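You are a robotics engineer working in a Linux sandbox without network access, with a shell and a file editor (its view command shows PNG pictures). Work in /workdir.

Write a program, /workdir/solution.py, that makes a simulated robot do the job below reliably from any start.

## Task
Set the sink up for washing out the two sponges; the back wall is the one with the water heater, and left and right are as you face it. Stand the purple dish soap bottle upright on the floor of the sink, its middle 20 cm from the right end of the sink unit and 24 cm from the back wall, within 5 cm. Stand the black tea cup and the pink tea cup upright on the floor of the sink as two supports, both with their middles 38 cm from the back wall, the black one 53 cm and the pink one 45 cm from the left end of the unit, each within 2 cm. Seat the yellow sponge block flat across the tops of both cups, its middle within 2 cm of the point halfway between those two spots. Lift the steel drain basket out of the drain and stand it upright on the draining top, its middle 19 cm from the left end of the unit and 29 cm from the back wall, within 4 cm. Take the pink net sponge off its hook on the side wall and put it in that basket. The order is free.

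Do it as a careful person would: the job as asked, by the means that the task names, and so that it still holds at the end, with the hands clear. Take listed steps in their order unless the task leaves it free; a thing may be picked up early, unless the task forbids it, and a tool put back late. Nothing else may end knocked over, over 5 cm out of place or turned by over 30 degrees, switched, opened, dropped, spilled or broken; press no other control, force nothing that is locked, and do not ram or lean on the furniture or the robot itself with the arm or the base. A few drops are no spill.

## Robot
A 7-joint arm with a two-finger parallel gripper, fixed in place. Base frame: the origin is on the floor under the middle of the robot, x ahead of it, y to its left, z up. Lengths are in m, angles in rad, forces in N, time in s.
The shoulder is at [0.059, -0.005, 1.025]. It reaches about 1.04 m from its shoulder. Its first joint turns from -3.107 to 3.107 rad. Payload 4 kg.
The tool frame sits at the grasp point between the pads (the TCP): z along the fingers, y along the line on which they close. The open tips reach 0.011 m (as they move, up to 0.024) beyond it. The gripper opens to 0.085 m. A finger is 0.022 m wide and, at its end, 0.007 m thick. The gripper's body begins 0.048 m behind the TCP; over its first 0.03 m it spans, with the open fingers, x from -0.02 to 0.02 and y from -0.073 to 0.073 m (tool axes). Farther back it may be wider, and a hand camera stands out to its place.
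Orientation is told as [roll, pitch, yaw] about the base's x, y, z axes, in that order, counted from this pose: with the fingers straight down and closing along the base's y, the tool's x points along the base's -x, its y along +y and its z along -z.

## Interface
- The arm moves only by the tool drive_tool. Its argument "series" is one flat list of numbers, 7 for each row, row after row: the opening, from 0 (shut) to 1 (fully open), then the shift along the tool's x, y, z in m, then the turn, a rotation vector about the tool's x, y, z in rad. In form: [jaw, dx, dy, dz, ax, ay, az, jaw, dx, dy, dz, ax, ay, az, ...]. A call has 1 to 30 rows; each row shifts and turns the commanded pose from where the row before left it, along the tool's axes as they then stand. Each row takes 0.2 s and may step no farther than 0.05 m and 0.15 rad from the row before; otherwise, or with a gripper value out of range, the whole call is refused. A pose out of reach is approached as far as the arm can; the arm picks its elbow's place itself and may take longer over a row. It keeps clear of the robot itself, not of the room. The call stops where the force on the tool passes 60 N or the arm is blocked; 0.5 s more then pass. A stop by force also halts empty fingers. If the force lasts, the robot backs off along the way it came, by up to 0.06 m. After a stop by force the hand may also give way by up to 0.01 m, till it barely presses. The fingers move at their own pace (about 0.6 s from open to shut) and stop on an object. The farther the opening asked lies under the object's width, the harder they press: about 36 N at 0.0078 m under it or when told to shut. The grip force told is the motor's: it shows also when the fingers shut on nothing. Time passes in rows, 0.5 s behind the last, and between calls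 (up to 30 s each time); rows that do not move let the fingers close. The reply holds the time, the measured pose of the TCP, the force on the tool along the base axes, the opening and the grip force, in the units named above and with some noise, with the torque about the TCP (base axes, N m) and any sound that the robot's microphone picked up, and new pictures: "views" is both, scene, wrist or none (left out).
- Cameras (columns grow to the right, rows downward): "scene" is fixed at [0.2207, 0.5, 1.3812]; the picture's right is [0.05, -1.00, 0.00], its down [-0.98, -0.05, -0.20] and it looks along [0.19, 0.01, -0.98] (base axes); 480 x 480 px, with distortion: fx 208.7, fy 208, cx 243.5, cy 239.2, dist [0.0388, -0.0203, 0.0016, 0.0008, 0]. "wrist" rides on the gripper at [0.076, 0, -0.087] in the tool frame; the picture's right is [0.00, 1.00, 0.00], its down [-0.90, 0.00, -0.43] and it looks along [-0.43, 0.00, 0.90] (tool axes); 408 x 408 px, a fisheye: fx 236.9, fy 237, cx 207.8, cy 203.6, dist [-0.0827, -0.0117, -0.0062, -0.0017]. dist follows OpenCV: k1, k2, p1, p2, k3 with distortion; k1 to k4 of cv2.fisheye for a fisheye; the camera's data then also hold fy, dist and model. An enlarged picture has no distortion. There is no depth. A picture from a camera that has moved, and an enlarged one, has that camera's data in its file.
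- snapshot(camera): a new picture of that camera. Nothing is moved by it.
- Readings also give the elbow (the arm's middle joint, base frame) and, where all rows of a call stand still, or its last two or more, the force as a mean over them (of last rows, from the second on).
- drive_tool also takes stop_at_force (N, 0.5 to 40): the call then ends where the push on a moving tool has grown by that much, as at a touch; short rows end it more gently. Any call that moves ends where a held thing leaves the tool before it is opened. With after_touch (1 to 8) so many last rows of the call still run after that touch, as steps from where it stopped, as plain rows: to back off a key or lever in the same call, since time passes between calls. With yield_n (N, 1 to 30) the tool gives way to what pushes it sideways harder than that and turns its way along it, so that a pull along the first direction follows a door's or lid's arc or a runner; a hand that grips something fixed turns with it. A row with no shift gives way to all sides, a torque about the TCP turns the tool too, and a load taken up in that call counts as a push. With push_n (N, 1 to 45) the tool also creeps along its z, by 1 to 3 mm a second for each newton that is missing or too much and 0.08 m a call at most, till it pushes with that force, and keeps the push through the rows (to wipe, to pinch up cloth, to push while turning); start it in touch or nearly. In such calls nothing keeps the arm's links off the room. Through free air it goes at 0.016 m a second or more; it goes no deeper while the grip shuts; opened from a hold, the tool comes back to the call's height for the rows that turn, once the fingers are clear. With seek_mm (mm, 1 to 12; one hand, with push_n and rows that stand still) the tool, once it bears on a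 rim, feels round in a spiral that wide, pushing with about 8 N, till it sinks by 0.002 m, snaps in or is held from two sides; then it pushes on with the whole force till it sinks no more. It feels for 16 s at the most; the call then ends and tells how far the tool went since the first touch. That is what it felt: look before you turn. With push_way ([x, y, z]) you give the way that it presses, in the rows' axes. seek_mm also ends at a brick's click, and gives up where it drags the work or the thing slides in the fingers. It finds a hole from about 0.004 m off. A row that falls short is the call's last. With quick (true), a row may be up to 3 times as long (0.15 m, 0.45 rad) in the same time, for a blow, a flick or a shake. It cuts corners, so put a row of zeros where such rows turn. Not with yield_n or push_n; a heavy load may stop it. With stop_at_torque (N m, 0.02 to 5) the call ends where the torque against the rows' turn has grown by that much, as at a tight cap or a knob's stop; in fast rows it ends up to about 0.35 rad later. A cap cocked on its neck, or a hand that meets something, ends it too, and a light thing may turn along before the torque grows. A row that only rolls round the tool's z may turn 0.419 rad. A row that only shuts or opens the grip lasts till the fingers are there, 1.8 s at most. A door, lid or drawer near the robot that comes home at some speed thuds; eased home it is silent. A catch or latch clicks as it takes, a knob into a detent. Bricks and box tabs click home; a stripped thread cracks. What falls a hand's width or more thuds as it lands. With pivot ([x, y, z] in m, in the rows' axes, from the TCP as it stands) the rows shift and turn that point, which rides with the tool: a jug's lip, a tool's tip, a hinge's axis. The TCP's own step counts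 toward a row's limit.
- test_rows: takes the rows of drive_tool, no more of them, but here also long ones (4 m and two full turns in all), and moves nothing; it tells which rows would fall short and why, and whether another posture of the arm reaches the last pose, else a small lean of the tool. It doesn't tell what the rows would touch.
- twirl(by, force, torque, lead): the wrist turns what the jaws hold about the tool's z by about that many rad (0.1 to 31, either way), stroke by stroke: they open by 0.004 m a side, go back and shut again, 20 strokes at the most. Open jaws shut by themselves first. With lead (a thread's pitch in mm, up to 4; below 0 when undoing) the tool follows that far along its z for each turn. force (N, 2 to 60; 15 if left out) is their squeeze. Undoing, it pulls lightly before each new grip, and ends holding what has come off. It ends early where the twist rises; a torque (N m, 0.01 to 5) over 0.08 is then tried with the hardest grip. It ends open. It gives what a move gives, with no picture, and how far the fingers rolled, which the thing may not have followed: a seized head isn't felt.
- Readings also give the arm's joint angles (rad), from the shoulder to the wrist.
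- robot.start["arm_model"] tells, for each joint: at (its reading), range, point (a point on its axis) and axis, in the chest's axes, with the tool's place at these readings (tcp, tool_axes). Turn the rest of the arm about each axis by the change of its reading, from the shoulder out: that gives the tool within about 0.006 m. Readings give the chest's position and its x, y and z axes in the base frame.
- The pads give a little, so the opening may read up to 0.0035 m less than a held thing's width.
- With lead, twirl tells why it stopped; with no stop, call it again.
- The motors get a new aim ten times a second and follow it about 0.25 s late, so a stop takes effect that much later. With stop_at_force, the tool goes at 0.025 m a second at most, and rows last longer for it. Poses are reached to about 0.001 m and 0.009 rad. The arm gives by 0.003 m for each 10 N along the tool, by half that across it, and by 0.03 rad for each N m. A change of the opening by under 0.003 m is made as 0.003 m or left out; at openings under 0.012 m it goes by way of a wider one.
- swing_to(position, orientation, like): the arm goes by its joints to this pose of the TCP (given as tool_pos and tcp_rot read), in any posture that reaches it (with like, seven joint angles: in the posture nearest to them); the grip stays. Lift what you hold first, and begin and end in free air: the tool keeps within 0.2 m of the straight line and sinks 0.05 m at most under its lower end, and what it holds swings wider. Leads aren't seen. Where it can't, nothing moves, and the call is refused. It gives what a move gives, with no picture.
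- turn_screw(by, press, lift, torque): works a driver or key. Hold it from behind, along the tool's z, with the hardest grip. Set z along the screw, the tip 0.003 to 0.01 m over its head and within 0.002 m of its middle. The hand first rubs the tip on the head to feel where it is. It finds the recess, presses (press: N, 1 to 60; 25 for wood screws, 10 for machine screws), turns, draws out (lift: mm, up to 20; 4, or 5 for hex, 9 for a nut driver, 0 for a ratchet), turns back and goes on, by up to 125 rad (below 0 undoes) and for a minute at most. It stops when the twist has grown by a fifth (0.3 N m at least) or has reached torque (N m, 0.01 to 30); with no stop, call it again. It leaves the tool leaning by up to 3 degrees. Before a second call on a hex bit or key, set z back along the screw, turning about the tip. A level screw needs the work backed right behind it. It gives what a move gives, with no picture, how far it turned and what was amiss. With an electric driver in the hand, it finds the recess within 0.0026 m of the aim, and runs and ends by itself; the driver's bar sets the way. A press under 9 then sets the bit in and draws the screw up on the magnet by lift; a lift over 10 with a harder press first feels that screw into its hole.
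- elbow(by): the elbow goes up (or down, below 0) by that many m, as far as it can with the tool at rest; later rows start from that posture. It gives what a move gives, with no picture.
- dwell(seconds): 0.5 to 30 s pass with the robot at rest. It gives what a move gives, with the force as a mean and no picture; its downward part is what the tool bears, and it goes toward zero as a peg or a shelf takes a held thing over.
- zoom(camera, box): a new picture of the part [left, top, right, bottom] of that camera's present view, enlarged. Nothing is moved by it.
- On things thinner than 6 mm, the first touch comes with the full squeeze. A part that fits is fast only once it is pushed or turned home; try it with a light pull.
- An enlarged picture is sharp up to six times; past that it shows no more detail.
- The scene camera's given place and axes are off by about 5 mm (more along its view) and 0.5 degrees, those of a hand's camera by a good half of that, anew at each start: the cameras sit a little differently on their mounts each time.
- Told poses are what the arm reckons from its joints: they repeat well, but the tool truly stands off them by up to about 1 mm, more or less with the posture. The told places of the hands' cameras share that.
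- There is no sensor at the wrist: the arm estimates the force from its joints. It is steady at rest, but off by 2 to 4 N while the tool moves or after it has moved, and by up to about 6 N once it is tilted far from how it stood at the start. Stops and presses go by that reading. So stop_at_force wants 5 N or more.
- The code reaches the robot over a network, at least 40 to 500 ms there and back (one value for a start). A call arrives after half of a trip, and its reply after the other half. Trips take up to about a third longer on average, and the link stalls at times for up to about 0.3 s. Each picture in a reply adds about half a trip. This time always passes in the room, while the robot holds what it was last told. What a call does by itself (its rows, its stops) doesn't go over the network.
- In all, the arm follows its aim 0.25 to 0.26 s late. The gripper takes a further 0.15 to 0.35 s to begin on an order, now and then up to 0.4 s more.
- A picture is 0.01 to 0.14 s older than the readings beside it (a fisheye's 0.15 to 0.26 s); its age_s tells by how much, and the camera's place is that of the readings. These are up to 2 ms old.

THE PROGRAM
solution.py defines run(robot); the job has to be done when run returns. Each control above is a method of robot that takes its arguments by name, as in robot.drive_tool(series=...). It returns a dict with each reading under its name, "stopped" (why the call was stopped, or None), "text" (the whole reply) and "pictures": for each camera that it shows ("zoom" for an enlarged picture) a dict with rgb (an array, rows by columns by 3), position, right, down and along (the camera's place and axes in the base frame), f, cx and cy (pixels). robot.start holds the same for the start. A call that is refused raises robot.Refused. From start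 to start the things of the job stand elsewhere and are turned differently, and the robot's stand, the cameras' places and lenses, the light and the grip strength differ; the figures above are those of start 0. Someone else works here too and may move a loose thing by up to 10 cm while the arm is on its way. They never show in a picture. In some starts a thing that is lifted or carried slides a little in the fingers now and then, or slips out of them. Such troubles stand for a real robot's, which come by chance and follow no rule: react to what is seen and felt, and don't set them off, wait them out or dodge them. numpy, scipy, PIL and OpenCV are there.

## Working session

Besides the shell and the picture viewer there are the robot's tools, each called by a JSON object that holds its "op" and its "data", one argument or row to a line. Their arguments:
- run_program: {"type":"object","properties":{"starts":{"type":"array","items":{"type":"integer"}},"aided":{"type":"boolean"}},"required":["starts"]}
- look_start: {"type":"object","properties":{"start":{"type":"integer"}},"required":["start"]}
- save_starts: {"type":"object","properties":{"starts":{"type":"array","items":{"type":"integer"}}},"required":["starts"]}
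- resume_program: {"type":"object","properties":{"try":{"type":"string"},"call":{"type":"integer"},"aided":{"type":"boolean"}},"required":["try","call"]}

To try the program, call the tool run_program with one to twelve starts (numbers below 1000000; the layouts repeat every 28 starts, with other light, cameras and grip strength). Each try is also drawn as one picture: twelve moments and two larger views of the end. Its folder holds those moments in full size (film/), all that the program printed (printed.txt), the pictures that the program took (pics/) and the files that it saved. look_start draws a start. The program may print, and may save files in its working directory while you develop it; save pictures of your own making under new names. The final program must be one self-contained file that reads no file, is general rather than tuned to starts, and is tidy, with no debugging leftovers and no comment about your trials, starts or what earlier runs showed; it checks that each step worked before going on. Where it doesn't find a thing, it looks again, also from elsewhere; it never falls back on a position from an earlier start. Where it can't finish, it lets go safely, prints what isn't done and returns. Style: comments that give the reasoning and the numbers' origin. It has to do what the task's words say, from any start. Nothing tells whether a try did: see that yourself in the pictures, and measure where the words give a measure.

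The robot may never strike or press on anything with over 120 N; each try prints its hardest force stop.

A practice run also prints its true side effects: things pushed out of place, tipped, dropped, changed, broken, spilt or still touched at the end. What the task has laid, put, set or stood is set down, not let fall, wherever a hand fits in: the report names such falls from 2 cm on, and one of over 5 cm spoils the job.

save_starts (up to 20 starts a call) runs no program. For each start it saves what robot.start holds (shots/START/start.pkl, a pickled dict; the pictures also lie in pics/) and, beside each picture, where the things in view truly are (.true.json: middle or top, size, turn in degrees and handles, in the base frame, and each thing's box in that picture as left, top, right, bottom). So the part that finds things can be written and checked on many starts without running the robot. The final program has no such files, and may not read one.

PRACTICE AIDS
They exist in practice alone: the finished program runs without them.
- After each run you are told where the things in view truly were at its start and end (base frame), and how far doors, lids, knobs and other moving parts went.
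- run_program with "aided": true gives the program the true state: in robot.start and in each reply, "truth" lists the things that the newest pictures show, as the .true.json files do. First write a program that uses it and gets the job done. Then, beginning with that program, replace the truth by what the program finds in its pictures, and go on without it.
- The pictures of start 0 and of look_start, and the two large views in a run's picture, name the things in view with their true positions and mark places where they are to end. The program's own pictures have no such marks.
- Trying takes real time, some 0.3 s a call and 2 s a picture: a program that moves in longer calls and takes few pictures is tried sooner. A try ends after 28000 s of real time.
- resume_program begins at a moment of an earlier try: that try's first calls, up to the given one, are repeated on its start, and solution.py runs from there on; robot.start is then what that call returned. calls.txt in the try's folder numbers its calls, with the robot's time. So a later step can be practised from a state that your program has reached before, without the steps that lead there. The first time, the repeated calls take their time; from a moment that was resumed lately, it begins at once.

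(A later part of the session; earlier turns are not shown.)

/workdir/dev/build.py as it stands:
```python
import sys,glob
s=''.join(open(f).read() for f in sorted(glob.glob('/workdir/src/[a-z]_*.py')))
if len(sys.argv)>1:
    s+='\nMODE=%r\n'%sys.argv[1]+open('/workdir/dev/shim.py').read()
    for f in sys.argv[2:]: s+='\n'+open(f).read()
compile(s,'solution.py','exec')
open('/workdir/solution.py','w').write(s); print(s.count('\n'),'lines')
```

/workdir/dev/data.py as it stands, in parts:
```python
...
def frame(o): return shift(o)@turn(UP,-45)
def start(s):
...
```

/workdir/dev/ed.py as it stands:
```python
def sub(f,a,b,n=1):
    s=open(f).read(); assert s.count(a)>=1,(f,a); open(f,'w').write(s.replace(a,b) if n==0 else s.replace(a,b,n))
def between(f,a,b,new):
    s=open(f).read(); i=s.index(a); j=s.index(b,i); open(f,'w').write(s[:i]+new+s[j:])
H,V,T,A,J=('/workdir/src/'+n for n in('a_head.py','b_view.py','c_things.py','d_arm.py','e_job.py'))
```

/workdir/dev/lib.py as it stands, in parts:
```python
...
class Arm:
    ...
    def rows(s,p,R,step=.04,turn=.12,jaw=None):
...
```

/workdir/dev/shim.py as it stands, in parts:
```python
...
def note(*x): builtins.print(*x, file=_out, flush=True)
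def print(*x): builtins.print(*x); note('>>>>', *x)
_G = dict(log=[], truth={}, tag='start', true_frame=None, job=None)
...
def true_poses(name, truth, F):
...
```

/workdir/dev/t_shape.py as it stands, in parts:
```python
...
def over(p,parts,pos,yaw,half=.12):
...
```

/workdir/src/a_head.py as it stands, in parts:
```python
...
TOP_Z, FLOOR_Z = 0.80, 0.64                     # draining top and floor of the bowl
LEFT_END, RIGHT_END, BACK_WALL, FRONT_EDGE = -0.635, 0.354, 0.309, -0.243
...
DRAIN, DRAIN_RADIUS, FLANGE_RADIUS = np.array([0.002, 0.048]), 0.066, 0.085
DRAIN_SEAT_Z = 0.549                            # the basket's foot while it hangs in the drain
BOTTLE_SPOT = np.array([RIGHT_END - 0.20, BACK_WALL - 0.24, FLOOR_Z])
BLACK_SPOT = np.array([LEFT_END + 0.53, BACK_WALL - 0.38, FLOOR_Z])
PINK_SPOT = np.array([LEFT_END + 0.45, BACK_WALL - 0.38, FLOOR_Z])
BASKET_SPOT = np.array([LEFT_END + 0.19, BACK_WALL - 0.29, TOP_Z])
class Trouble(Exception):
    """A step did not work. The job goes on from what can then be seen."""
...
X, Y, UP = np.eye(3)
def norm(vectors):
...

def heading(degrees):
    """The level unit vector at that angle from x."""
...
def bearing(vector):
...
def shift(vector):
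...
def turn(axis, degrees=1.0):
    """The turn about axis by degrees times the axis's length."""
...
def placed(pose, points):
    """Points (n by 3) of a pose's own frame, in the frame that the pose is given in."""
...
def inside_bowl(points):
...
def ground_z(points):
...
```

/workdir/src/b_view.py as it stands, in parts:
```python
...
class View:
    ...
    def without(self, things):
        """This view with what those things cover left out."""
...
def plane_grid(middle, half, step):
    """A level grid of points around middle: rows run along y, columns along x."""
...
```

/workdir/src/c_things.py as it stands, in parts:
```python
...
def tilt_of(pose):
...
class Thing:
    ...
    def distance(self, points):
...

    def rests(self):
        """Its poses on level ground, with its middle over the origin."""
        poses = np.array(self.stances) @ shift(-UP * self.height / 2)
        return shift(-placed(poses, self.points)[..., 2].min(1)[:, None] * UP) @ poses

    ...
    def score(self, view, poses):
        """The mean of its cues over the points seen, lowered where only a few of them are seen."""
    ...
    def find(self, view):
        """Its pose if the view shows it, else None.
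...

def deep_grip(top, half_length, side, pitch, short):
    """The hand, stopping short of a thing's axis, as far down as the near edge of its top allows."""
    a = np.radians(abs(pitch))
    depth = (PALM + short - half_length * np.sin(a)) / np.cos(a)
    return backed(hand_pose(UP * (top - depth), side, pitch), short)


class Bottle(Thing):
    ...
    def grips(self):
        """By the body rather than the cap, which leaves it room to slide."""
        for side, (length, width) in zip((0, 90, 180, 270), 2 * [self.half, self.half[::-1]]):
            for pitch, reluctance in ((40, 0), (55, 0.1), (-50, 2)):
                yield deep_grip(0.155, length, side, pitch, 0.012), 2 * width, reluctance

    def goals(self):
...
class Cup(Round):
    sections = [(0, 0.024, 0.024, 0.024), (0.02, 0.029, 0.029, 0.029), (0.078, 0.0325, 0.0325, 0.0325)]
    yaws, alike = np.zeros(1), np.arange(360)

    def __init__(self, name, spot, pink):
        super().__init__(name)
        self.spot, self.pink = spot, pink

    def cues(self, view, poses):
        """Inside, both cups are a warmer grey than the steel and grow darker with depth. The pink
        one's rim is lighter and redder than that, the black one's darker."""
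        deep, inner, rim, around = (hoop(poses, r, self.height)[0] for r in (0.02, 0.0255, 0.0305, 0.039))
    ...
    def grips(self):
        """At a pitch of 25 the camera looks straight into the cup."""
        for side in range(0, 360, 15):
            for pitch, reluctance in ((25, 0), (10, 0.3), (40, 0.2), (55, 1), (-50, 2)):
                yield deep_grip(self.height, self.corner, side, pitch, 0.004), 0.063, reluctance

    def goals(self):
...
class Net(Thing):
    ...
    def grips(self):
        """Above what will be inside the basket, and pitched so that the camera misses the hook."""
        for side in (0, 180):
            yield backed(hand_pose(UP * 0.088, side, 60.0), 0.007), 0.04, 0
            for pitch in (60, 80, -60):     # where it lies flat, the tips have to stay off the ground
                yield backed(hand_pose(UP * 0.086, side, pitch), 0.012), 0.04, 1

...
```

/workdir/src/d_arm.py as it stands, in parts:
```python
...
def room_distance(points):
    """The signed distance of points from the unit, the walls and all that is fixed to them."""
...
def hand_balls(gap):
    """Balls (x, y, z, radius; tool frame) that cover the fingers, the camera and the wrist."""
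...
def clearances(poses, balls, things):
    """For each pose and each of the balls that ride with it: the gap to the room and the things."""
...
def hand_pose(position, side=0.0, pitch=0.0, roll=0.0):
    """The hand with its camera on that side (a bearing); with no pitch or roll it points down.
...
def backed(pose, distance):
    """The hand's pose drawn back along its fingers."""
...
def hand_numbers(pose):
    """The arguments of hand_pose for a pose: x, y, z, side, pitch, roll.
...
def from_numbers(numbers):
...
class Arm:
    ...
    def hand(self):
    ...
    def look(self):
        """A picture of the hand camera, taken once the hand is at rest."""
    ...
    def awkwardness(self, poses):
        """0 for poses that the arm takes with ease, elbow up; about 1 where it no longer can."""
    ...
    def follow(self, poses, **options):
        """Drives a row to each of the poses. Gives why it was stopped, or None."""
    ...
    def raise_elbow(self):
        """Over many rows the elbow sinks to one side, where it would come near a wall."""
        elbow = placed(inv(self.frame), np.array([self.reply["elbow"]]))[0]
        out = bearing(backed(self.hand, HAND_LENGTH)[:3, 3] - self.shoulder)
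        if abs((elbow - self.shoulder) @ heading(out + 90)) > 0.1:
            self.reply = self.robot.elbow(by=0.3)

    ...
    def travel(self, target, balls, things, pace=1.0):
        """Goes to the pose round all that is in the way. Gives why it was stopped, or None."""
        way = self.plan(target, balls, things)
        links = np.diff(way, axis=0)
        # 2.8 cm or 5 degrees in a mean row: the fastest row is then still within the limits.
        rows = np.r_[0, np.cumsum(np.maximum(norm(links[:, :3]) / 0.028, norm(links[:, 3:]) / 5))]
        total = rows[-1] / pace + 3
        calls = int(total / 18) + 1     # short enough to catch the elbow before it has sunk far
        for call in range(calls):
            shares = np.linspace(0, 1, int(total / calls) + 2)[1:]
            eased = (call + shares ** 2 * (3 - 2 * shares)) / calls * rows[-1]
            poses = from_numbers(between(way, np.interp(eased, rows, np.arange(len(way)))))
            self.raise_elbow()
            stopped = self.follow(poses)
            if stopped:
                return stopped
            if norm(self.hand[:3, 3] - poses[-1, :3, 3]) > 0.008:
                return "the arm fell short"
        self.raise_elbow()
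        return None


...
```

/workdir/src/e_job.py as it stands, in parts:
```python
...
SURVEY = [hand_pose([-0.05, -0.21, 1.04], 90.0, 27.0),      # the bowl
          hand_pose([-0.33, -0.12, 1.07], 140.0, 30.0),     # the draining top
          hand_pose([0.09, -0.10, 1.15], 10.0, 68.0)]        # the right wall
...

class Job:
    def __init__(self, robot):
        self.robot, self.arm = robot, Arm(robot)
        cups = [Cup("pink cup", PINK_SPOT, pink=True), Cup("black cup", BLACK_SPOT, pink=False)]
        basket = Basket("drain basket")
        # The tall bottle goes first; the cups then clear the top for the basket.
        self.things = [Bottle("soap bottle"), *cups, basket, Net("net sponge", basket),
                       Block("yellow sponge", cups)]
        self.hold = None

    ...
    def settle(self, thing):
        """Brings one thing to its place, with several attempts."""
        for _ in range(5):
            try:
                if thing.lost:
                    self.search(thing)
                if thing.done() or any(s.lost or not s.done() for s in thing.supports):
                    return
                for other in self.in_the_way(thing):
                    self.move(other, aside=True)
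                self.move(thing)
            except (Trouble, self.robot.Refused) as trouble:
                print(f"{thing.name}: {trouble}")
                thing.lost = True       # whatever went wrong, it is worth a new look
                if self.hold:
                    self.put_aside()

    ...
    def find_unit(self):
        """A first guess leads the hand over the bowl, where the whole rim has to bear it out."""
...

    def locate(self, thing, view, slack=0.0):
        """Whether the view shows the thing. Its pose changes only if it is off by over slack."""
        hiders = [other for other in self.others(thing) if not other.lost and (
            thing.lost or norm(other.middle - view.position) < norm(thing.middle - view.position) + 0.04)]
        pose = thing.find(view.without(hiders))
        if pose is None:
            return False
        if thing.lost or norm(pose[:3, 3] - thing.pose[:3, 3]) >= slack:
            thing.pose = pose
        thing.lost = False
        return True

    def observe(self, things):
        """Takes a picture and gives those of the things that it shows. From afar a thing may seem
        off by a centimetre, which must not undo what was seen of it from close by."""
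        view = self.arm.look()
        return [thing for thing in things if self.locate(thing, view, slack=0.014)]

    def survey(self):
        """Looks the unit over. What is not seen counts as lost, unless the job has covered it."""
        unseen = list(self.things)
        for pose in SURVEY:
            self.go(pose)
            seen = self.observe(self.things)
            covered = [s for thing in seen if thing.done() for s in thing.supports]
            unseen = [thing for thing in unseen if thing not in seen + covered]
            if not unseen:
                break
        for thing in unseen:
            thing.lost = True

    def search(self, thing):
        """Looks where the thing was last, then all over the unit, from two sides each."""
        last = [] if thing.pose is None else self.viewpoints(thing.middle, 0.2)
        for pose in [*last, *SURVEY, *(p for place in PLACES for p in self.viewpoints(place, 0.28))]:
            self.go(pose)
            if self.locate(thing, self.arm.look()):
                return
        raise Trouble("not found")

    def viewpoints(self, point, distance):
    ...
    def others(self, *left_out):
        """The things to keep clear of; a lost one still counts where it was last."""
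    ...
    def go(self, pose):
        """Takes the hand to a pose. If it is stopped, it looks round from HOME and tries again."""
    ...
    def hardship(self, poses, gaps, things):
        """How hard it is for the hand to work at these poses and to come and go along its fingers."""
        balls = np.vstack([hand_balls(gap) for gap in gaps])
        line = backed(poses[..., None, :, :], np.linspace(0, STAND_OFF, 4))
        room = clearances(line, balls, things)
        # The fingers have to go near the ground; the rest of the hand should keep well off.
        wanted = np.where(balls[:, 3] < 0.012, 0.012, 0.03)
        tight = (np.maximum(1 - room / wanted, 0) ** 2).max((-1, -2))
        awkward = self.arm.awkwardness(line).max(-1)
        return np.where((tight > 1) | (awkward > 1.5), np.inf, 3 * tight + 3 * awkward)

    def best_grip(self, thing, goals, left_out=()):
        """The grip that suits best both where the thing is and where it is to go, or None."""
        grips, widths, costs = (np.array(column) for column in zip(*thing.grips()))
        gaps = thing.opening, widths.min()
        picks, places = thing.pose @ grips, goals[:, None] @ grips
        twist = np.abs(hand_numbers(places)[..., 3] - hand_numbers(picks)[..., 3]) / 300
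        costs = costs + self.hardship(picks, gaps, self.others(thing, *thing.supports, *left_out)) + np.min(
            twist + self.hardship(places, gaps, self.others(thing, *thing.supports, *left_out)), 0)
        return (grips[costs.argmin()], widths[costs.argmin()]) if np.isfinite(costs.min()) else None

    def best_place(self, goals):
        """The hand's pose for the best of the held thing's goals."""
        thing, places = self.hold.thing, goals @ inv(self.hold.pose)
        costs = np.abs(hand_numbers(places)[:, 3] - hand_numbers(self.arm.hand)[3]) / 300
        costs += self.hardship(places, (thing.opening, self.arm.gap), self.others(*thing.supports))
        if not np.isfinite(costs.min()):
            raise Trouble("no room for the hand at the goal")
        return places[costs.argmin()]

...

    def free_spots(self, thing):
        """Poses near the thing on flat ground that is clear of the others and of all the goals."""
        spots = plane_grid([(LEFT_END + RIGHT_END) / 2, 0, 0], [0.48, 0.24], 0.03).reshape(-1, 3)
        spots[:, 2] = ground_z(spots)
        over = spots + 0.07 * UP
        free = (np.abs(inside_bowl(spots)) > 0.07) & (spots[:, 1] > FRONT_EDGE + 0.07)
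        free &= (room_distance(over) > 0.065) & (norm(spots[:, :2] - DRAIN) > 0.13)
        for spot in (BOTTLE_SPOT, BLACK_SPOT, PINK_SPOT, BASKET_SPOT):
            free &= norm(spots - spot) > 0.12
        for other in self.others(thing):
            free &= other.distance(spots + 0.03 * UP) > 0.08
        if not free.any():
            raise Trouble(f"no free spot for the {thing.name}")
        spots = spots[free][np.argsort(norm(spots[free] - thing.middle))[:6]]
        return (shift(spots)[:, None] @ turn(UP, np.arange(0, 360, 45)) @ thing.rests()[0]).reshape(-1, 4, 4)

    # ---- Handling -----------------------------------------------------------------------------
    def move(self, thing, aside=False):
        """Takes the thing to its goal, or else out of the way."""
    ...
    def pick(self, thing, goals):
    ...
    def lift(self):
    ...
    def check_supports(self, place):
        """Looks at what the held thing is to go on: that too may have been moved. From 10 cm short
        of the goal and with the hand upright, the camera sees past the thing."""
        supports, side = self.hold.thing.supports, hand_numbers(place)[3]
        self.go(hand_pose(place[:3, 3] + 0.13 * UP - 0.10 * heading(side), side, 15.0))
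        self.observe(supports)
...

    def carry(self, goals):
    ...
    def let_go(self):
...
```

View /workdir/runs/018_start28/film.png

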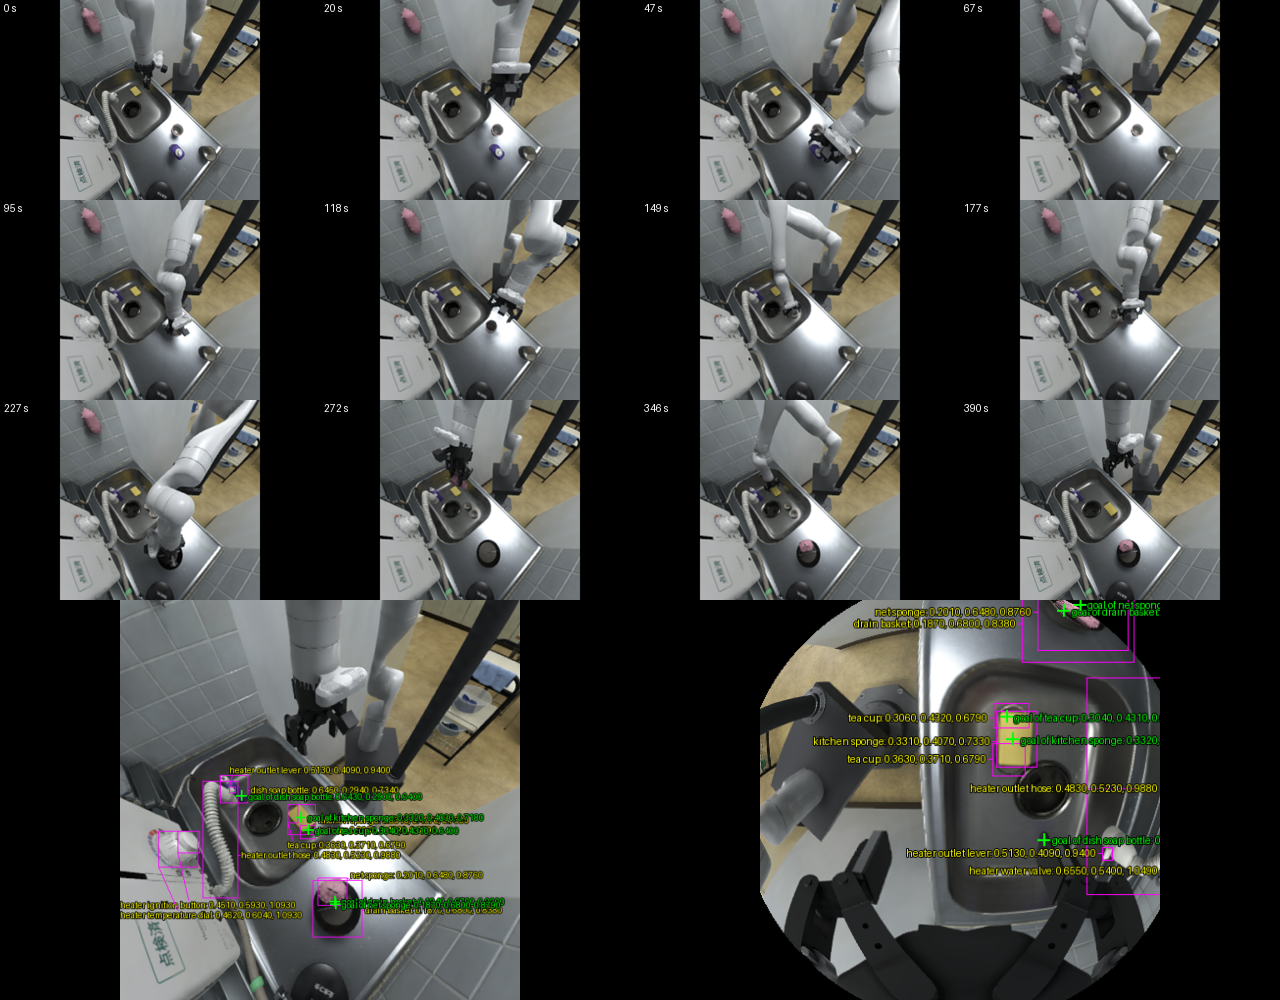

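```bash
cd /workdir && python - <<'EOF'
exec(open('/workdir/dev/ed.py').read())
between(J,'    def locate(self','    def search(self','''    def locate(self, thing, view, slack=0.0):
        """Whether the view shows the thing.

        With slack, the view is a chance one, from afar or of a part of the thing. It then undoes
        what is known only if the thing is off by over that much and fits far better there.
        """
        hiders = [other for other in self.others(thing) if not other.lost and (
            thing.lost or norm(other.middle - view.position) < norm(thing.middle - view.position) + 0.04)]
        view = view.without(hiders)
        pose = thing.find(view)
        if pose is None:
            return False
        if slack and not thing.lost:
            old, new = thing.score(view, np.array([thing.pose, pose]))
            if norm(pose[:3, 3] - thing.pose[:3, 3]) < slack or new < old + 0.25:
                return True
        thing.pose, thing.lost = pose, False
        return True

    def observe(self, things):
        """Takes a picture and gives those of the things that it shows."""
        view = self.arm.look()
        return [thing for thing in things if self.locate(thing, view, slack=0.014)]

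    def survey(self):
        """Looks the unit over. What is not seen, or seems to have left its goal, counts as lost
        and will get a closer look. A thing that rests in its place vouches for its supports."""
        finished = [thing for thing in self.things if not thing.lost and thing.done()]
        unseen = [t for t in self.things if not any(t in top.supports for top in finished)]
        for pose in SURVEY:
            if unseen:
                self.go(pose)
                seen = self.observe(unseen)
                unseen = [thing for thing in unseen if thing not in seen]
        for thing in unseen + [thing for thing in finished if not thing.done()]:
            thing.lost = True

''')
sub(J,'''        # The fingers have to go near the ground; the rest of the hand should keep well off.
        wanted = np.where(balls[:, 3] < 0.012, 0.012, 0.03)
''','''        # The fingers have to go near the ground; the thicker a part, the farther it should keep off.
        wanted = np.maximum(1.3 * balls[:, 3], 0.012)
''')
sub(J,"From 10 cm short","From 14 cm short")
sub(J,"- 0.10 * heading(side)","- 0.14 * heading(side)")
between(A,"        total = rows[-1] / pace + 3","def between(",'''        done = 0
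        while done < rows[-1]:
            # The calls are short enough to catch the elbow, which sinks fast if the wrist is straight.
            self.raise_elbow()
            most = (7 if abs(self.reply["joint angles"][5]) < 0.7 else 15) * pace
            stretch = (rows[-1] - done) / np.ceil((rows[-1] - done) / most)
            shares = np.linspace(0, 1, int(stretch / pace) + 4)[1:]
            eased = done + stretch * shares ** 2 * (3 - 2 * shares)
            poses = from_numbers(between(way, np.interp(eased, rows, np.arange(len(way)))))
            stopped, done = self.follow(poses), done + stretch + 1e-9
            if stopped:
                return stopped
            if norm(self.hand[:3, 3] - poses[-1, :3, 3]) > 0.008:
                return "the arm fell short"
        self.raise_elbow()
        return None


''')
sub(A,"heading(out + 90)) > 0.1:","heading(out + 90)) > 0.09:")
EOF
cat > dev/x3.py <<'EOF'
def lay(job, thing, spots):
    goals=(shift(np.array(spots))[:,None]@turn(UP,np.arange(0,360,30))@thing.rests()[1]).reshape(-1,4,4)
    job.pick(thing,goals); job.lift(); job.carry(goals); job.let_go()
    note('LAID',thing.name,thing.pose.round(3).tolist())
def tour(job,point):
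    for d in(.2,.28):
        for p in job.viewpoints(np.array(point),d): job.go(p); _G['tag']='tour'; job.arm.look()
def before_run(job):
    Cup.stances=[turn(X,0),turn(X,86.5)]
    job.find_unit(); job.survey()
    b,p,k=job.things[:3]
    k0=int(round(job.arm.frame[0,3]*1000+job.arm.frame[1,3]*1000))
    swap=b.pose[0,3]<-.5
    lay(job,p,[(-.16,-.03,FLOOR_Z)] if swap else [(-.41,-.13,TOP_Z)]); tour(job,p.middle)
    lay(job,k,[(-.44,-.13,TOP_Z)] if swap else [(-.16,-.03,FLOOR_Z)]); tour(job,k.middle)
    lay(job,b,[(-.45,.03,TOP_Z)]); tour(job,b.middle)
    for q in SURVEY[:2]: job.go(q); job.arm.look()
EOF
python dev/build.py log dev/x3.py
```

```text
1490 lines
```

{"op": "run_program", "data": {
  "starts": [28,29],
  "aided": true
}}

```text
start 28: the program ran to its end; ended at 30 s after 12 calls; force stops 0; side effects: none; picture: runs/019_start28/film.png
truly, at the start (base frame, m): dish soap bottle middle [0.152, 0.668, 0.894], turned 136.0 degrees; sink bowl top [0.485, 0.35, 0.64], turned -45.0 degrees; tea cup middle [-0.014, 0.664, 0.839], turned -88.0 degrees; tea cup middle [0.141, 0.566, 0.839], turned -45.0 degrees; kitchen sponge middle [0.516, 0.205, 0.655]; drain basket middle [0.52, 0.382, 0.588], turned -25.0 degrees; draining top top [0.127, 0.651, 0.8], turned -45.0 degrees; net sponge middle [0.662, 0.066, 1.163], turned -40.0 degrees; heater outlet lever middle [0.513, 0.409, 0.94], turned to 0.0 degrees (shut 0.0, open 70.0); heater outlet hose middle [0.483, 0.523, 0.988], turned to 0.0 degrees (shut 0.0, open 40.0); heater ignition button middle [0.451, 0.593, 1.093], slid to -0.0 (shut 0.0, open 0.005); heater temperature dial middle [0.462, 0.604, 1.093], turned to 100.0 degrees (shut 0.0, open 200.0); heater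 capacity slider middle [0.459, 0.647, 1.018], slid to 0.032 (shut 0.0, open 0.032); cold tap spout middle [0.675, 0.415, 0.922], turned to 0.0 degrees (shut 0.0, open 100.0); cold tap handle middle [0.693, 0.502, 1.042], turned to 0.0 degrees (shut 0.0, open 150.0)
truly, at the end (base frame, m): dish soap bottle middle [0.152, 0.668, 0.894], turned 136.0 degrees; sink bowl top [0.485, 0.35, 0.64], turned -45.0 degrees; tea cup middle [-0.014, 0.664, 0.839], turned -88.0 degrees; tea cup middle [0.141, 0.566, 0.839], turned -45.0 degrees; kitchen sponge middle [0.516, 0.205, 0.655]; drain basket middle [0.52, 0.382, 0.588], turned -25.0 degrees; net sponge middle [0.662, 0.066, 1.163], turned -40.0 degrees; heater outlet lever middle [0.513, 0.409, 0.94], turned to 0.0 degrees (shut 0.0, open 70.0); heater outlet hose middle [0.483, 0.523, 0.988], turned to 0.0 degrees (shut 0.0, open 40.0); cold tap spout middle [0.675, 0.415, 0.922], turned to 0.0 degrees (shut 0.0, open 100.0); cold tap handle middle [0.693, 0.502, 1.042], turned to 0.0 degrees (shut 0.0, open 150.0); heater water valve middle [0.655, 0.54, 1.049], turned to 180.0 degrees (shut 0.0, open 180.0); heater ignition button middle [0.451, 0.593, 1.093], slid to -0.0 (shut 0.0, open 0.005); heater temperature dial middle [0.462, 0.604, 1.093], turned to 100.0 degrees (shut 0.0, open 200.0)
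truly, parts that move: heater outlet lever turns from 0 (shut) to 70 (open) degrees: 0 at the start, 0 to 0 on the way, 0 at the end; heater outlet hose turns from 0 (shut) to 40 (open) degrees: 0 at the start, 0 to 0 on the way, 0 at the end; heater ignition button slides from 0 (shut) to 5 (open) mm: -0 at the start, -0 to -0 on the way, -0 at the end; heater temperature dial turns from 0 (shut) to 200 (open) degrees: 100 at the start, 100 to 100 on the way, 100 at the end; heater capacity slider slides from 0 (shut) to 32 (open) mm: 32 at the start, 32 to 32 on the way, 32 at the end; cold tap spout turns from 0 (shut) to 100 (open) degrees: 0 at the start, 0 to 0 on the way, 0 at the end; cold tap handle turns from 0 (shut) to 150 (open) degrees: 0 at the start, 0 to 0 on the way, 0 at the end; heater battery drawer slides from 0 (shut) to 85 (open) mm: 0 at the start, 0 to 0 on the way, 0 at the end
Traceback (most recent call last):
  File "solution.py", line 1467, in run
    if 'before_run' in globals(): before_run(job)
                                  ~~~~~~~~~~^^^^^
  File "solution.py", line 1487, in before_run
    lay(job,p,[(-.16,-.03,FLOOR_Z)] if swap else [(-.41,-.13,TOP_Z)]); tour(job,p.middle)
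    ~~~^^^^^^^^^^^^^^^^^^^^^^^^^^^^^^^^^^^^^^^^^^^^^^^^^^^^^^^^^^^^^^
  File "solution.py", line 1476, in lay
    job.pick(thing,goals); job.lift(); job.carry(goals); job.let_go()
    ~~~~~~~~^^^^^^^^^^^^^
  File "solution.py", line 1431, in g
    try: return f(self, *a, **k)
                ~^^^^^^^^^^^^^^^
  File "solution.py", line 1230, in pick
    raise Trouble("no room for the hand")
<run_path>.Trouble: no room for the hand

start 29: the program ran to its end; ended at 30 s after 13 calls; force stops 0; side effects: none; picture: runs/019_start29/film.png
truly, at the start (base frame, m): dish soap bottle middle [0.118, 0.767, 0.894], turned 49.0 degrees; sink bowl top [0.52, 0.385, 0.64], turned -45.0 degrees; tea cup middle [0.065, 0.692, 0.839], turned 52.0 degrees; tea cup middle [0.225, 0.564, 0.839], turned 112.0 degrees; kitchen sponge middle [0.551, 0.241, 0.655]; drain basket middle [0.556, 0.417, 0.588], turned -25.0 degrees; draining top top [0.162, 0.686, 0.8], turned -45.0 degrees; net sponge middle [0.697, 0.101, 1.163], turned -40.0 degrees; heater outlet lever middle [0.549, 0.444, 0.94], turned to 0.0 degrees (shut 0.0, open 70.0)
truly, at the end (base frame, m): dish soap bottle middle [0.118, 0.767, 0.894], turned 49.0 degrees; sink bowl top [0.52, 0.385, 0.64], turned -45.0 degrees; tea cup middle [0.065, 0.692, 0.839], turned 52.0 degrees; tea cup middle [0.225, 0.564, 0.839], turned 112.0 degrees; kitchen sponge middle [0.551, 0.241, 0.655]; drain basket middle [0.556, 0.417, 0.588], turned -25.0 degrees; draining top top [0.162, 0.686, 0.8], turned -45.0 degrees; net sponge middle [0.697, 0.101, 1.163], turned -40.0 degrees; heater outlet lever middle [0.549, 0.444, 0.94], turned to 0.0 degrees (shut 0.0, open 70.0); heater outlet hose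 middle [0.518, 0.559, 0.988], turned to 0.0 degrees (shut 0.0, open 40.0); cold tap spout middle [0.711, 0.45, 0.922], turned to 0.0 degrees (shut 0.0, open 100.0); cold tap handle middle [0.728, 0.538, 1.042], turned to 0.0 degrees (shut 0.0, open 150.0); heater ignition button middle [0.486, 0.628, 1.093], slid to -0.0 (shut 0.0, open 0.005); heater water valve middle [0.69, 0.576, 1.049], turned to 180.0 degrees (shut 0.0, open 180.0); heater temperature dial middle [0.497, 0.639, 1.093], turned to 100.0 degrees (shut 0.0, open 200.0); heater capacity slider middle [0.494, 0.683, 1.018], slid to 0.032 (shut 0.0, open 0.032)
truly, parts that move: heater outlet lever turns from 0 (shut) to 70 (open) degrees: 0 at the start, 0 to 0 on the way, 0 at the end; heater outlet hose turns from 0 (shut) to 40 (open) degrees: 0 at the start, 0 to 0 on the way, 0 at the end; heater ignition button slides from 0 (shut) to 5 (open) mm: -0 at the start, -0 to -0 on the way, -0 at the end; heater temperature dial turns from 0 (shut) to 200 (open) degrees: 100 at the start, 100 to 100 on the way, 100 at the end; heater capacity slider slides from 0 (shut) to 32 (open) mm: 32 at the start, 32 to 32 on the way, 32 at the end; cold tap spout turns from 0 (shut) to 100 (open) degrees: 0 at the start, 0 to 0 on the way, 0 at the end; heater battery drawer slides from 0 (shut) to 85 (open) mm: 0 at the start, 0 to 0 on the way, 0 at the end; spare gas cock turns from 0 (shut) to 90 (open) degrees: 0 at the start, 0 to 0 on the way, 0 at the end
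Traceback (most recent call last):
  File "solution.py", line 1467, in run
    if 'before_run' in globals(): before_run(job)
                                  ~~~~~~~~~~^^^^^
  File "solution.py", line 1487, in before_run
    lay(job,p,[(-.16,-.03,FLOOR_Z)] if swap else [(-.41,-.13,TOP_Z)]); tour(job,p.middle)
    ~~~^^^^^^^^^^^^^^^^^^^^^^^^^^^^^^^^^^^^^^^^^^^^^^^^^^^^^^^^^^^^^^
  File "solution.py", line 1476, in lay
    job.pick(thing,goals); job.lift(); job.carry(goals); job.let_go()
    ~~~~~~~~^^^^^^^^^^^^^
  File "solution.py", line 1431, in g
    try: return f(self, *a, **k)
                ~^^^^^^^^^^^^^^^
  File "solution.py", line 1230, in pick
    raise Trouble("no room for the hand")
<run_path>.Trouble: no room for the hand
```

```bash
cd /workdir && cat > dev/mock.py <<'EOF'
exec(open('/workdir/dev/data.py').read())
class Fake:
    Refused=Exception
    def __init__(s,st): s.start=st
def mock(s):
    st,T,o=start(s); job=Job(Fake(st)); job.arm.frame=frame(o)
    b,p,k,ba,n,y=job.things
    ba.pose=shift([*DRAIN,DRAIN_SEAT_Z])@turn(UP,20); n.pose=shift([.331,-.075,1.092]); y.pose=shift([.124,-.08,FLOOR_Z])
    for t in(ba,n,y): t.lost=False
    return job
EOF
cat > dev/t_ly.py <<'EOF'
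exec(open('/workdir/dev/mock.py').read())
Cup.stances=[turn(X,0),turn(X,86.5)]
job=mock(0); b,p,k,ba,n,y=job.things
for th in (p,b,n):
    R=th.rests()[0 if th is n else 1]; P=shift([-.16,-.03,FLOOR_Z])@turn(UP,180)@R
    print(th.name,R.round(3).tolist())
    for g,w,c in th.grips():
        h=P@g
        if -h[2,2]>.7 and abs(h[2,1])<.1:
            balls=np.vstack([hand_balls(.085),hand_balls(w)]); cl=clearances(h,balls,[])
            print('  ',hand_numbers(h).round(3),'clear',cl.min().round(4),balls[cl.argmin()].round(3),'awk',job.arm.awkwardness(h).round(2),
               'upright',job.hardship((th.goals() if th is not n else shift(BASKET_SPOT)@turn(UP,np.arange(0,360,15)))@g,(.085,w),[]).min().round(2))
EOF
python dev/t_ly.py
```

```text
pink cup [[1.0, 0.0, 0.0, 0.0], [0.0, 0.061, -0.998, 0.039], [0.0, 0.998, 0.061, 0.027], [0.0, 0.0, 0.0, 1.0]]
   [ -0.16   -0.003   0.674 -90.     36.5     0.   ] clear -0.0386 [ 0.     0.    -0.31   0.047] awk 7.03 upright 0.0
   [ -0.16   -0.002   0.675  90.    -31.5    -0.   ] clear -0.0172 [ 0.     0.    -0.31   0.047] awk 1.12 upright 0.0
soap bottle [[1.0, 0.0, 0.0, 0.0], [0.0, 0.0, -1.0, 0.094], [0.0, 1.0, 0.0, 0.019], [0.0, 0.0, 0.0, 1.0]]
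   [ -0.16   -0.004   0.668 -90.     40.      0.   ] clear -0.0518 [ 0.     0.    -0.31   0.047] awk 8.7 upright 0.0
   [ -0.16   -0.009   0.669  90.    -35.     -0.   ] clear -0.0261 [ 0.     0.    -0.31   0.047] awk 3.14 upright 0.01
net sponge [[0.0, 0.0, 1.0, -0.06], [0.0, 1.0, 0.0, 0.0], [-1.0, 0.0, 0.0, 0.017], [0.0, 0.0, 0.0, 1.0]]
   [ -0.192  -0.03    0.663 180.    -30.     -0.   ] clear -0.0551 [ 0.06   0.    -0.158  0.026] awk 0.0 upright 0.0
   [ -0.192  -0.03    0.667 180.    -30.     -0.   ] clear -0.052 [ 0.06   0.    -0.158  0.026] awk 0.0 upright 0.0
   [ -0.188  -0.03    0.669 180.    -10.     -0.   ] clear -0.013 [ 0.076  0.    -0.092  0.023] awk 0.0 upright 0.0
   [-0.192 -0.03   0.667 -0.    30.     0.   ] clear -0.0233 [-0.045  0.    -0.125  0.02 ] awk 0.0 upright 0.0
```

```bash
cd /workdir && python - <<'EOF'
exec(open('/workdir/dev/ed.py').read())
sub(T,'''            for pitch, reluctance in ((25, 0), (10, 0.3), (40, 0.2), (55, 1), (-50, 2)):
                yield deep_grip(self.height, self.corner, side, pitch, 0.004), 0.063, reluctance
''','''            for pitch, reluctance in ((25, 0), (10, 0.3), (40, 0.2)):
                yield deep_grip(self.height, self.corner, side, pitch, 0.004), 0.063, reluctance
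            for pitch in LYING_PITCHES:
                yield deep_grip(self.height, self.corner, side, pitch, 0.008), 0.063, 1.5
''')
sub(T,'''((40, 0), (55, 0.1), (-50, 2)):
                yield deep_grip(0.155, length, side, pitch, 0.012), 2 * width, reluctance
''','''((40, 0), (55, 0.1)):
                yield deep_grip(0.155, length, side, pitch, 0.012), 2 * width, reluctance
            for pitch in LYING_PITCHES:
                yield backed(hand_pose(UP * 0.11, side, pitch), 0.012), 2 * width, 1.5
''')
sub(T,'''            for pitch in (60, 80, -60):     # where''','''            for pitch in LYING_PITCHES:     # where''')
sub(T,'''def deep_grip(''','''LYING_PITCHES = (55, 70, 85, -55, -75)      # grips from the side, for a thing that has fallen over


def deep_grip(''')
sub(T,'''    yaws, alike = np.zeros(1), np.arange(360)
''','''    stances = [turn(X, 0), turn(X, 86.5)]
    yaws, alike = np.zeros(1), np.arange(360)
''')
between(J,"    def best_grip(self","    def best_place(",'''    def best_grip(self, thing, goals, left_out=()):
        """The grip that suits best both where the thing is and where it is to go, or None."""
        choices, obstacles = [], self.others(thing, *thing.supports, *left_out)
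        for grip, width, cost in thing.grips():
            pick, places, gaps = thing.pose @ grip, goals @ grip, (thing.opening, width)
            cost += self.hardship(pick, gaps, obstacles)
            if np.isfinite(cost):
                cost += np.min(self.hardship(places, gaps, obstacles) + effort(pick, places))
                choices.append((cost, grip, width))
        cost, *choice = min(choices, key=lambda choice: choice[0], default=[np.inf])
        return choice if np.isfinite(cost) else None

''')
sub(J,'''        costs = np.abs(hand_numbers(places)[:, 3] - hand_numbers(self.arm.hand)[3]) / 300
''','''        costs = effort(self.arm.hand, places)
''')
sub(J,'''class Job:
''','''def effort(start, ends):
    """What it costs to go from one pose of the hand to others: 1 for a metre or 300 degrees' turn."""
    change = hand_numbers(ends) - hand_numbers(start)
    return norm(change[:, :3]) + np.abs(change[:, 3]) / 300


class Job:
''')
between(J,"    def free_spots(self","    # ---- Handling",'''    def free_spots(self, thing):
        """Poses for the thing on flat ground that is clear of the others and of the goals to come."""
        spots = plane_grid([(LEFT_END + RIGHT_END) / 2, 0, 0], [0.48, 0.24], 0.04).reshape(-1, 3)
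        spots[:, 2] = ground_z(spots)
        free = (np.abs(inside_bowl(spots)) > 0.07) & (spots[:, 1] > FRONT_EDGE + 0.07)
        free &= (room_distance(spots + 0.07 * UP) > 0.065) & (norm(spots[:, :2] - DRAIN) > 0.13)
        for other in self.others(thing):
            free &= other.distance(spots + 0.03 * UP) > 0.08
        if not thing.lies():    # one that is only being stood up will not stay
            for spot in (BOTTLE_SPOT, BLACK_SPOT, PINK_SPOT, BASKET_SPOT):
                free &= norm(spots - spot) > 0.11
        if not free.any():
            raise Trouble(f"no free spot for the {thing.name}")
        poses = shift(spots[free])[:, None] @ turn(UP, np.arange(0, 360, 30)) @ thing.rests()[0]
        return poses.reshape(-1, 4, 4)

''')
sub(T,'''    def rests(self):''','''    def lies(self):
        return tilt_of(self.pose) > 45

    def rests(self):''')
sub(J,'''                self.move(thing)
''','''                # A thing that has fallen over may first have to be stood up where there is more room.
                self.move(thing, aside=thing.lies() and not self.best_grip(thing, thing.goals()))
''')
EOF
cat > dev/t_ly2.py <<'EOF'
exec(open('/workdir/dev/mock.py').read())
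rng=np.random.default_rng(0)
for name in (0,1,4):
  res={}
  t0=time.time()
  for trial in range(60):
    job=mock(trial%28); th=job.things[name]; ba=job.things[3]
    if name==4: ba.pose=shift(BASKET_SPOT)@turn(UP,60)
    where='bowl' if trial%2 else 'top'
    while 1:
        xy=rng.uniform([-.62,-.22],[.3,.2]); P=shift([*xy,FLOOR_Z if where=='bowl' else TOP_Z])@turn(UP,rng.uniform(0,360))@th.rests()[0 if name==4 else 1]
        pts=placed(P,th.points); th.pose=P
        if room_distance(pts+.002*UP).min()>-.002 and (ground_z(pts)==(FLOOR_Z if where=='bowl' else TOP_Z)).all() and min(o.distance(pts).min() for o in job.others(th))>.003 and norm(xy-DRAIN)>.07: break
    th.lost=False
    r='direct' if job.best_grip(th,th.goals()) else 'via' if job.best_grip(th,job.free_spots(th)) else 'neigh' if job.best_grip(th,job.free_spots(th),job.others()) else 'none'
    res.setdefault(where,{}).setdefault(r,[]).append((*xy.round(2).tolist(),int(bearing(P[:3,2]))))
  print(th.name,'%.1fs'%((time.time()-t0)/60))
  for w in res: print('  ',w,{k:len(v) for k,v in res[w].items()},res[w].get('none',[])[:8])
EOF
python dev/t_ly2.py
```

```text
soap bottle 0.0s
   top {'direct': 20, 'none': 10} [(-0.35, 0.03, 109), (-0.5, 0.08, 10), (-0.55, -0.12, 116), (-0.46, 0.02, 102), (-0.41, 0.07, 160), (-0.36, 0.09, 114), (-0.39, 0.08, 81), (-0.53, -0.12, -160)]
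   bowl {'direct': 24, 'none': 5, 'neigh': 1} [(-0.23, 0.04, -91), (-0.13, -0.12, -170), (-0.09, 0.11, 29), (-0.04, -0.11, -14), (-0.17, 0.06, 43)]
pink cup 0.2s
   top {'direct': 26, 'via': 2, 'none': 2} [(-0.54, 0.03, 151), (-0.39, 0.09, 94)]
   bowl {'direct': 21, 'via': 6, 'none': 3} [(-0.1, 0.1, 81), (-0.19, -0.11, -78), (-0.19, 0.02, 112)]
net sponge 0.0s
   top {'direct': 23, 'none': 7} [(-0.53, -0.18, 144), (-0.58, -0.05, -114), (-0.39, 0.17, -167), (-0.53, -0.03, 111), (-0.6, -0.13, 108), (-0.43, 0.15, 71), (-0.47, 0.15, 63)]
   bowl {'direct': 18, 'none': 12} [(-0.2, 0.06, 0), (0.21, 0.04, -33), (-0.2, 0.09, -170), (0.11, 0.1, 23), (0.2, 0.08, 126), (-0.21, 0.0, 109), (-0.13, 0.08, 167), (-0.22, -0.01, 102)]
```

```bash
cd /workdir && python - <<'EOF'
exec(open('/workdir/dev/ed.py').read())
sub(T,"LYING_PITCHES = (55, 70, 85, -55, -75)      # grips from the side, for a thing that has fallen over","# Grips from the side, for a thing that has fallen over.\nLYING_PITCHES = (55, 70, 85, 100, -55, -75, -90)")
sub(T,"yield deep_grip(self.height, self.corner, side, pitch, 0.008), 0.063, 1.5","yield backed(hand_pose(UP * 0.057, side, pitch), 0.008), 0.063, 1.5")
EOF
python dev/t_ly2.py; sed -i 's/(-.16,-.03,FLOOR_Z)/(-.13,-.02,FLOOR_Z)/g; /Cup.stances/d' dev/x3.py; python dev/build.py log dev/x3.py
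```

```text
soap bottle 0.1s
   top {'direct': 23, 'via': 3, 'none': 4} [(-0.36, 0.09, 114), (-0.39, 0.08, 81), (-0.55, 0.07, -162), (-0.6, -0.15, 104)]
   bowl {'direct': 25, 'none': 3, 'neigh': 1, 'via': 1} [(-0.23, 0.04, -91), (-0.13, -0.12, -170), (-0.09, 0.11, 29)]
pink cup 0.2s
   top {'direct': 28, 'via': 2} []
   bowl {'direct': 26, 'via': 4} []
net sponge 0.0s
   top {'direct': 23, 'via': 2, 'none': 5} [(-0.58, -0.05, -114), (-0.39, 0.17, -167), (-0.6, -0.13, 108), (-0.43, 0.15, 71), (-0.47, 0.15, 63)]
   bowl {'direct': 18, 'via': 7, 'none': 5} [(0.11, 0.1, 23), (-0.21, 0.0, 109), (-0.13, 0.08, 167), (-0.22, -0.01, 102), (0.15, 0.11, 42)]
1510 lines
```

{"op": "run_program", "data": {
  "starts": [28,29],
  "aided": true
}}

```text
start 28: the program ran to its end; ended at 30 s after 12 calls; force stops 0; side effects: none; picture: runs/020_start28/film.png
truly, at the start (base frame, m): dish soap bottle middle [0.152, 0.668, 0.894], turned 136.0 degrees; sink bowl top [0.485, 0.35, 0.64], turned -45.0 degrees; tea cup middle [-0.014, 0.664, 0.839], turned -88.0 degrees; tea cup middle [0.141, 0.566, 0.839], turned -45.0 degrees; kitchen sponge middle [0.516, 0.205, 0.655]; drain basket middle [0.52, 0.382, 0.588], turned -25.0 degrees; draining top top [0.127, 0.651, 0.8], turned -45.0 degrees; net sponge middle [0.662, 0.066, 1.163], turned -40.0 degrees; heater outlet lever middle [0.513, 0.409, 0.94], turned to 0.0 degrees (shut 0.0, open 70.0); heater outlet hose middle [0.483, 0.523, 0.988], turned to 0.0 degrees (shut 0.0, open 40.0); heater ignition button middle [0.451, 0.593, 1.093], slid to -0.0 (shut 0.0, open 0.005); heater temperature dial middle [0.462, 0.604, 1.093], turned to 100.0 degrees (shut 0.0, open 200.0); heater capacity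 slider middle [0.459, 0.647, 1.018], slid to 0.032 (shut 0.0, open 0.032); cold tap spout middle [0.675, 0.415, 0.922], turned to 0.0 degrees (shut 0.0, open 100.0); cold tap handle middle [0.693, 0.502, 1.042], turned to 0.0 degrees (shut 0.0, open 150.0)
truly, at the end (base frame, m): dish soap bottle middle [0.152, 0.668, 0.894], turned 136.0 degrees; sink bowl top [0.485, 0.35, 0.64], turned -45.0 degrees; tea cup middle [-0.014, 0.664, 0.839], turned -88.0 degrees; tea cup middle [0.141, 0.566, 0.839], turned -45.0 degrees; kitchen sponge middle [0.516, 0.205, 0.655]; drain basket middle [0.52, 0.382, 0.588], turned -25.0 degrees; net sponge middle [0.662, 0.066, 1.163], turned -40.0 degrees; heater outlet lever middle [0.513, 0.409, 0.94], turned to 0.0 degrees (shut 0.0, open 70.0); heater outlet hose middle [0.483, 0.523, 0.988], turned to 0.0 degrees (shut 0.0, open 40.0); cold tap spout middle [0.675, 0.415, 0.922], turned to 0.0 degrees (shut 0.0, open 100.0); cold tap handle middle [0.693, 0.502, 1.042], turned to 0.0 degrees (shut 0.0, open 150.0); heater ignition button middle [0.451, 0.593, 1.093], slid to -0.0 (shut 0.0, open 0.005); heater water valve middle [0.655, 0.54, 1.049], turned to 180.0 degrees (shut 0.0, open 180.0); heater temperature dial middle [0.462, 0.604, 1.093], turned to 100.0 degrees (shut 0.0, open 200.0)
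truly, parts that move: heater outlet lever turns from 0 (shut) to 70 (open) degrees: 0 at the start, 0 to 0 on the way, 0 at the end; heater outlet hose turns from 0 (shut) to 40 (open) degrees: 0 at the start, 0 to 0 on the way, 0 at the end; heater ignition button slides from 0 (shut) to 5 (open) mm: -0 at the start, -0 to -0 on the way, -0 at the end; heater temperature dial turns from 0 (shut) to 200 (open) degrees: 100 at the start, 100 to 100 on the way, 100 at the end; heater capacity slider slides from 0 (shut) to 32 (open) mm: 32 at the start, 32 to 32 on the way, 32 at the end; cold tap spout turns from 0 (shut) to 100 (open) degrees: 0 at the start, 0 to 0 on the way, 0 at the end; cold tap handle turns from 0 (shut) to 150 (open) degrees: 0 at the start, 0 to 0 on the way, 0 at the end; heater battery drawer slides from 0 (shut) to 85 (open) mm: 0 at the start, 0 to 0 on the way, 0 at the end
Traceback (most recent call last):
  File "solution.py", line 1488, in run
    if 'before_run' in globals(): before_run(job)
                                  ~~~~~~~~~~^^^^^
  File "solution.py", line 1507, in before_run
    lay(job,p,[(-.13,-.02,FLOOR_Z)] if swap else [(-.41,-.13,TOP_Z)]); tour(job,p.middle)
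    ~~~^^^^^^^^^^^^^^^^^^^^^^^^^^^^^^^^^^^^^^^^^^^^^^^^^^^^^^^^^^^^^^
  File "solution.py", line 1497, in lay
    job.pick(thing,goals); job.lift(); job.carry(goals); job.let_go()
    ~~~~~~~~^^^^^^^^^^^^^
  File "solution.py", line 1452, in g
    try: return f(self, *a, **k)
                ~^^^^^^^^^^^^^^^
  File "solution.py", line 1251, in pick
    raise Trouble("no room for the hand")
<run_path>.Trouble: no room for the hand

start 29: the program ran to its end; ended at 31 s after 13 calls; force stops 0; side effects: none; picture: runs/020_start29/film.png
truly, at the start (base frame, m): dish soap bottle middle [0.118, 0.767, 0.894], turned 49.0 degrees; sink bowl top [0.52, 0.385, 0.64], turned -45.0 degrees; tea cup middle [0.065, 0.692, 0.839], turned 52.0 degrees; tea cup middle [0.225, 0.564, 0.839], turned 112.0 degrees; kitchen sponge middle [0.551, 0.241, 0.655]; drain basket middle [0.556, 0.417, 0.588], turned -25.0 degrees; draining top top [0.162, 0.686, 0.8], turned -45.0 degrees; net sponge middle [0.697, 0.101, 1.163], turned -40.0 degrees; heater outlet lever middle [0.549, 0.444, 0.94], turned to 0.0 degrees (shut 0.0, open 70.0)
truly, at the end (base frame, m): dish soap bottle middle [0.118, 0.767, 0.894], turned 49.0 degrees; sink bowl top [0.52, 0.385, 0.64], turned -45.0 degrees; tea cup middle [0.065, 0.692, 0.839], turned 52.0 degrees; tea cup middle [0.225, 0.564, 0.839], turned 112.0 degrees; kitchen sponge middle [0.551, 0.241, 0.655]; drain basket middle [0.556, 0.417, 0.588], turned -25.0 degrees; draining top top [0.162, 0.686, 0.8], turned -45.0 degrees; net sponge middle [0.697, 0.101, 1.163], turned -40.0 degrees; heater outlet lever middle [0.549, 0.444, 0.94], turned to 0.0 degrees (shut 0.0, open 70.0); heater outlet hose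 middle [0.518, 0.559, 0.988], turned to 0.0 degrees (shut 0.0, open 40.0); cold tap spout middle [0.711, 0.45, 0.922], turned to 0.0 degrees (shut 0.0, open 100.0); cold tap handle middle [0.728, 0.538, 1.042], turned to 0.0 degrees (shut 0.0, open 150.0); heater ignition button middle [0.486, 0.628, 1.093], slid to -0.0 (shut 0.0, open 0.005); heater water valve middle [0.69, 0.576, 1.049], turned to 180.0 degrees (shut 0.0, open 180.0); heater temperature dial middle [0.497, 0.639, 1.093], turned to 100.0 degrees (shut 0.0, open 200.0)
truly, parts that move: heater outlet lever turns from 0 (shut) to 70 (open) degrees: 0 at the start, 0 to 0 on the way, 0 at the end; heater outlet hose turns from 0 (shut) to 40 (open) degrees: 0 at the start, 0 to 0 on the way, 0 at the end; heater ignition button slides from 0 (shut) to 5 (open) mm: -0 at the start, -0 to -0 on the way, -0 at the end; heater temperature dial turns from 0 (shut) to 200 (open) degrees: 100 at the start, 100 to 100 on the way, 100 at the end; heater capacity slider slides from 0 (shut) to 32 (open) mm: 32 at the start, 32 to 32 on the way, 32 at the end; cold tap spout turns from 0 (shut) to 100 (open) degrees: 0 at the start, 0 to 0 on the way, 0 at the end; heater battery drawer slides from 0 (shut) to 85 (open) mm: 0 at the start, 0 to 0 on the way, 0 at the end; spare gas cock turns from 0 (shut) to 90 (open) degrees: 0 at the start, 0 to 0 on the way, 0 at the end
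Traceback (most recent call last):
  File "solution.py", line 1488, in run
    if 'before_run' in globals(): before_run(job)
                                  ~~~~~~~~~~^^^^^
  File "solution.py", line 1507, in before_run
    lay(job,p,[(-.13,-.02,FLOOR_Z)] if swap else [(-.41,-.13,TOP_Z)]); tour(job,p.middle)
    ~~~^^^^^^^^^^^^^^^^^^^^^^^^^^^^^^^^^^^^^^^^^^^^^^^^^^^^^^^^^^^^^^
  File "solution.py", line 1497, in lay
    job.pick(thing,goals); job.lift(); job.carry(goals); job.let_go()
    ~~~~~~~~^^^^^^^^^^^^^
  File "solution.py", line 1452, in g
    try: return f(self, *a, **k)
                ~^^^^^^^^^^^^^^^
  File "solution.py", line 1251, in pick
    raise Trouble("no room for the hand")
<run_path>.Trouble: no room for the hand
```

```bash
cd /workdir && python - <<'EOF'
exec(open('/workdir/dev/ed.py').read())
sub('dev/x3.py',"@thing.rests()[1]).reshape(-1,4,4)\n","@thing.rests()[1]).reshape(-1,1,4,4)\n    goals=(goals@turn(UP,np.arange(0,360,30 if isinstance(thing,Cup) else 180))).reshape(-1,4,4)\n    if globals().get('DRY'): return job.best_grip(thing,goals)\n")
EOF
cat > /tmp/t.py <<'EOF'
exec(open('/workdir/dev/mock.py').read()); exec(open('/workdir/dev/x3.py').read()); DRY=1
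for s in (0,1):
    job=mock(s); st,T,o=start(s); b,p,k=job.things[:3]
    c=sorted([P for P,t in true_poses('pink cup',T,job.arm.frame)],key=lambda P:P[0,3]); k.pose,p.pose=c; b.pose=true_poses('soap bottle',T,job.arm.frame)[0][0]
    swap=b.pose[0,3]<-.5
    for th,sp in((p,[(-.13,-.02,FLOOR_Z)] if swap else [(-.41,-.13,TOP_Z)]),(k,[(-.44,-.13,TOP_Z)] if swap else [(-.13,-.02,FLOOR_Z)]),(b,[(-.45,.03,TOP_Z)])):
        r=lay(job,th,sp); print(s,swap,th.name,r and hand_numbers(th.pose@r[0]).round(2)); th.pose=shift(np.array(sp[0]))@th.rests()[1]
EOF
python /tmp/t.py; python dev/build.py log dev/x3.py
```

```text
0 False pink cup [-0.4  -0.09  0.86 60.   40.   -0.  ]
0 False black cup [ -0.57  -0.13   0.86 120.    40.    -0.  ]
0 False soap bottle [-0.46 -0.02  0.92 91.   55.   -0.  ]
1 True pink cup [-0.34 -0.08  0.86 45.   40.   -0.  ]
1 True black cup [-0.54 -0.11  0.86 90.   40.   -0.  ]
1 True soap bottle [ -0.54  -0.01   0.92 184.    55.    -0.  ]
1512 lines
```

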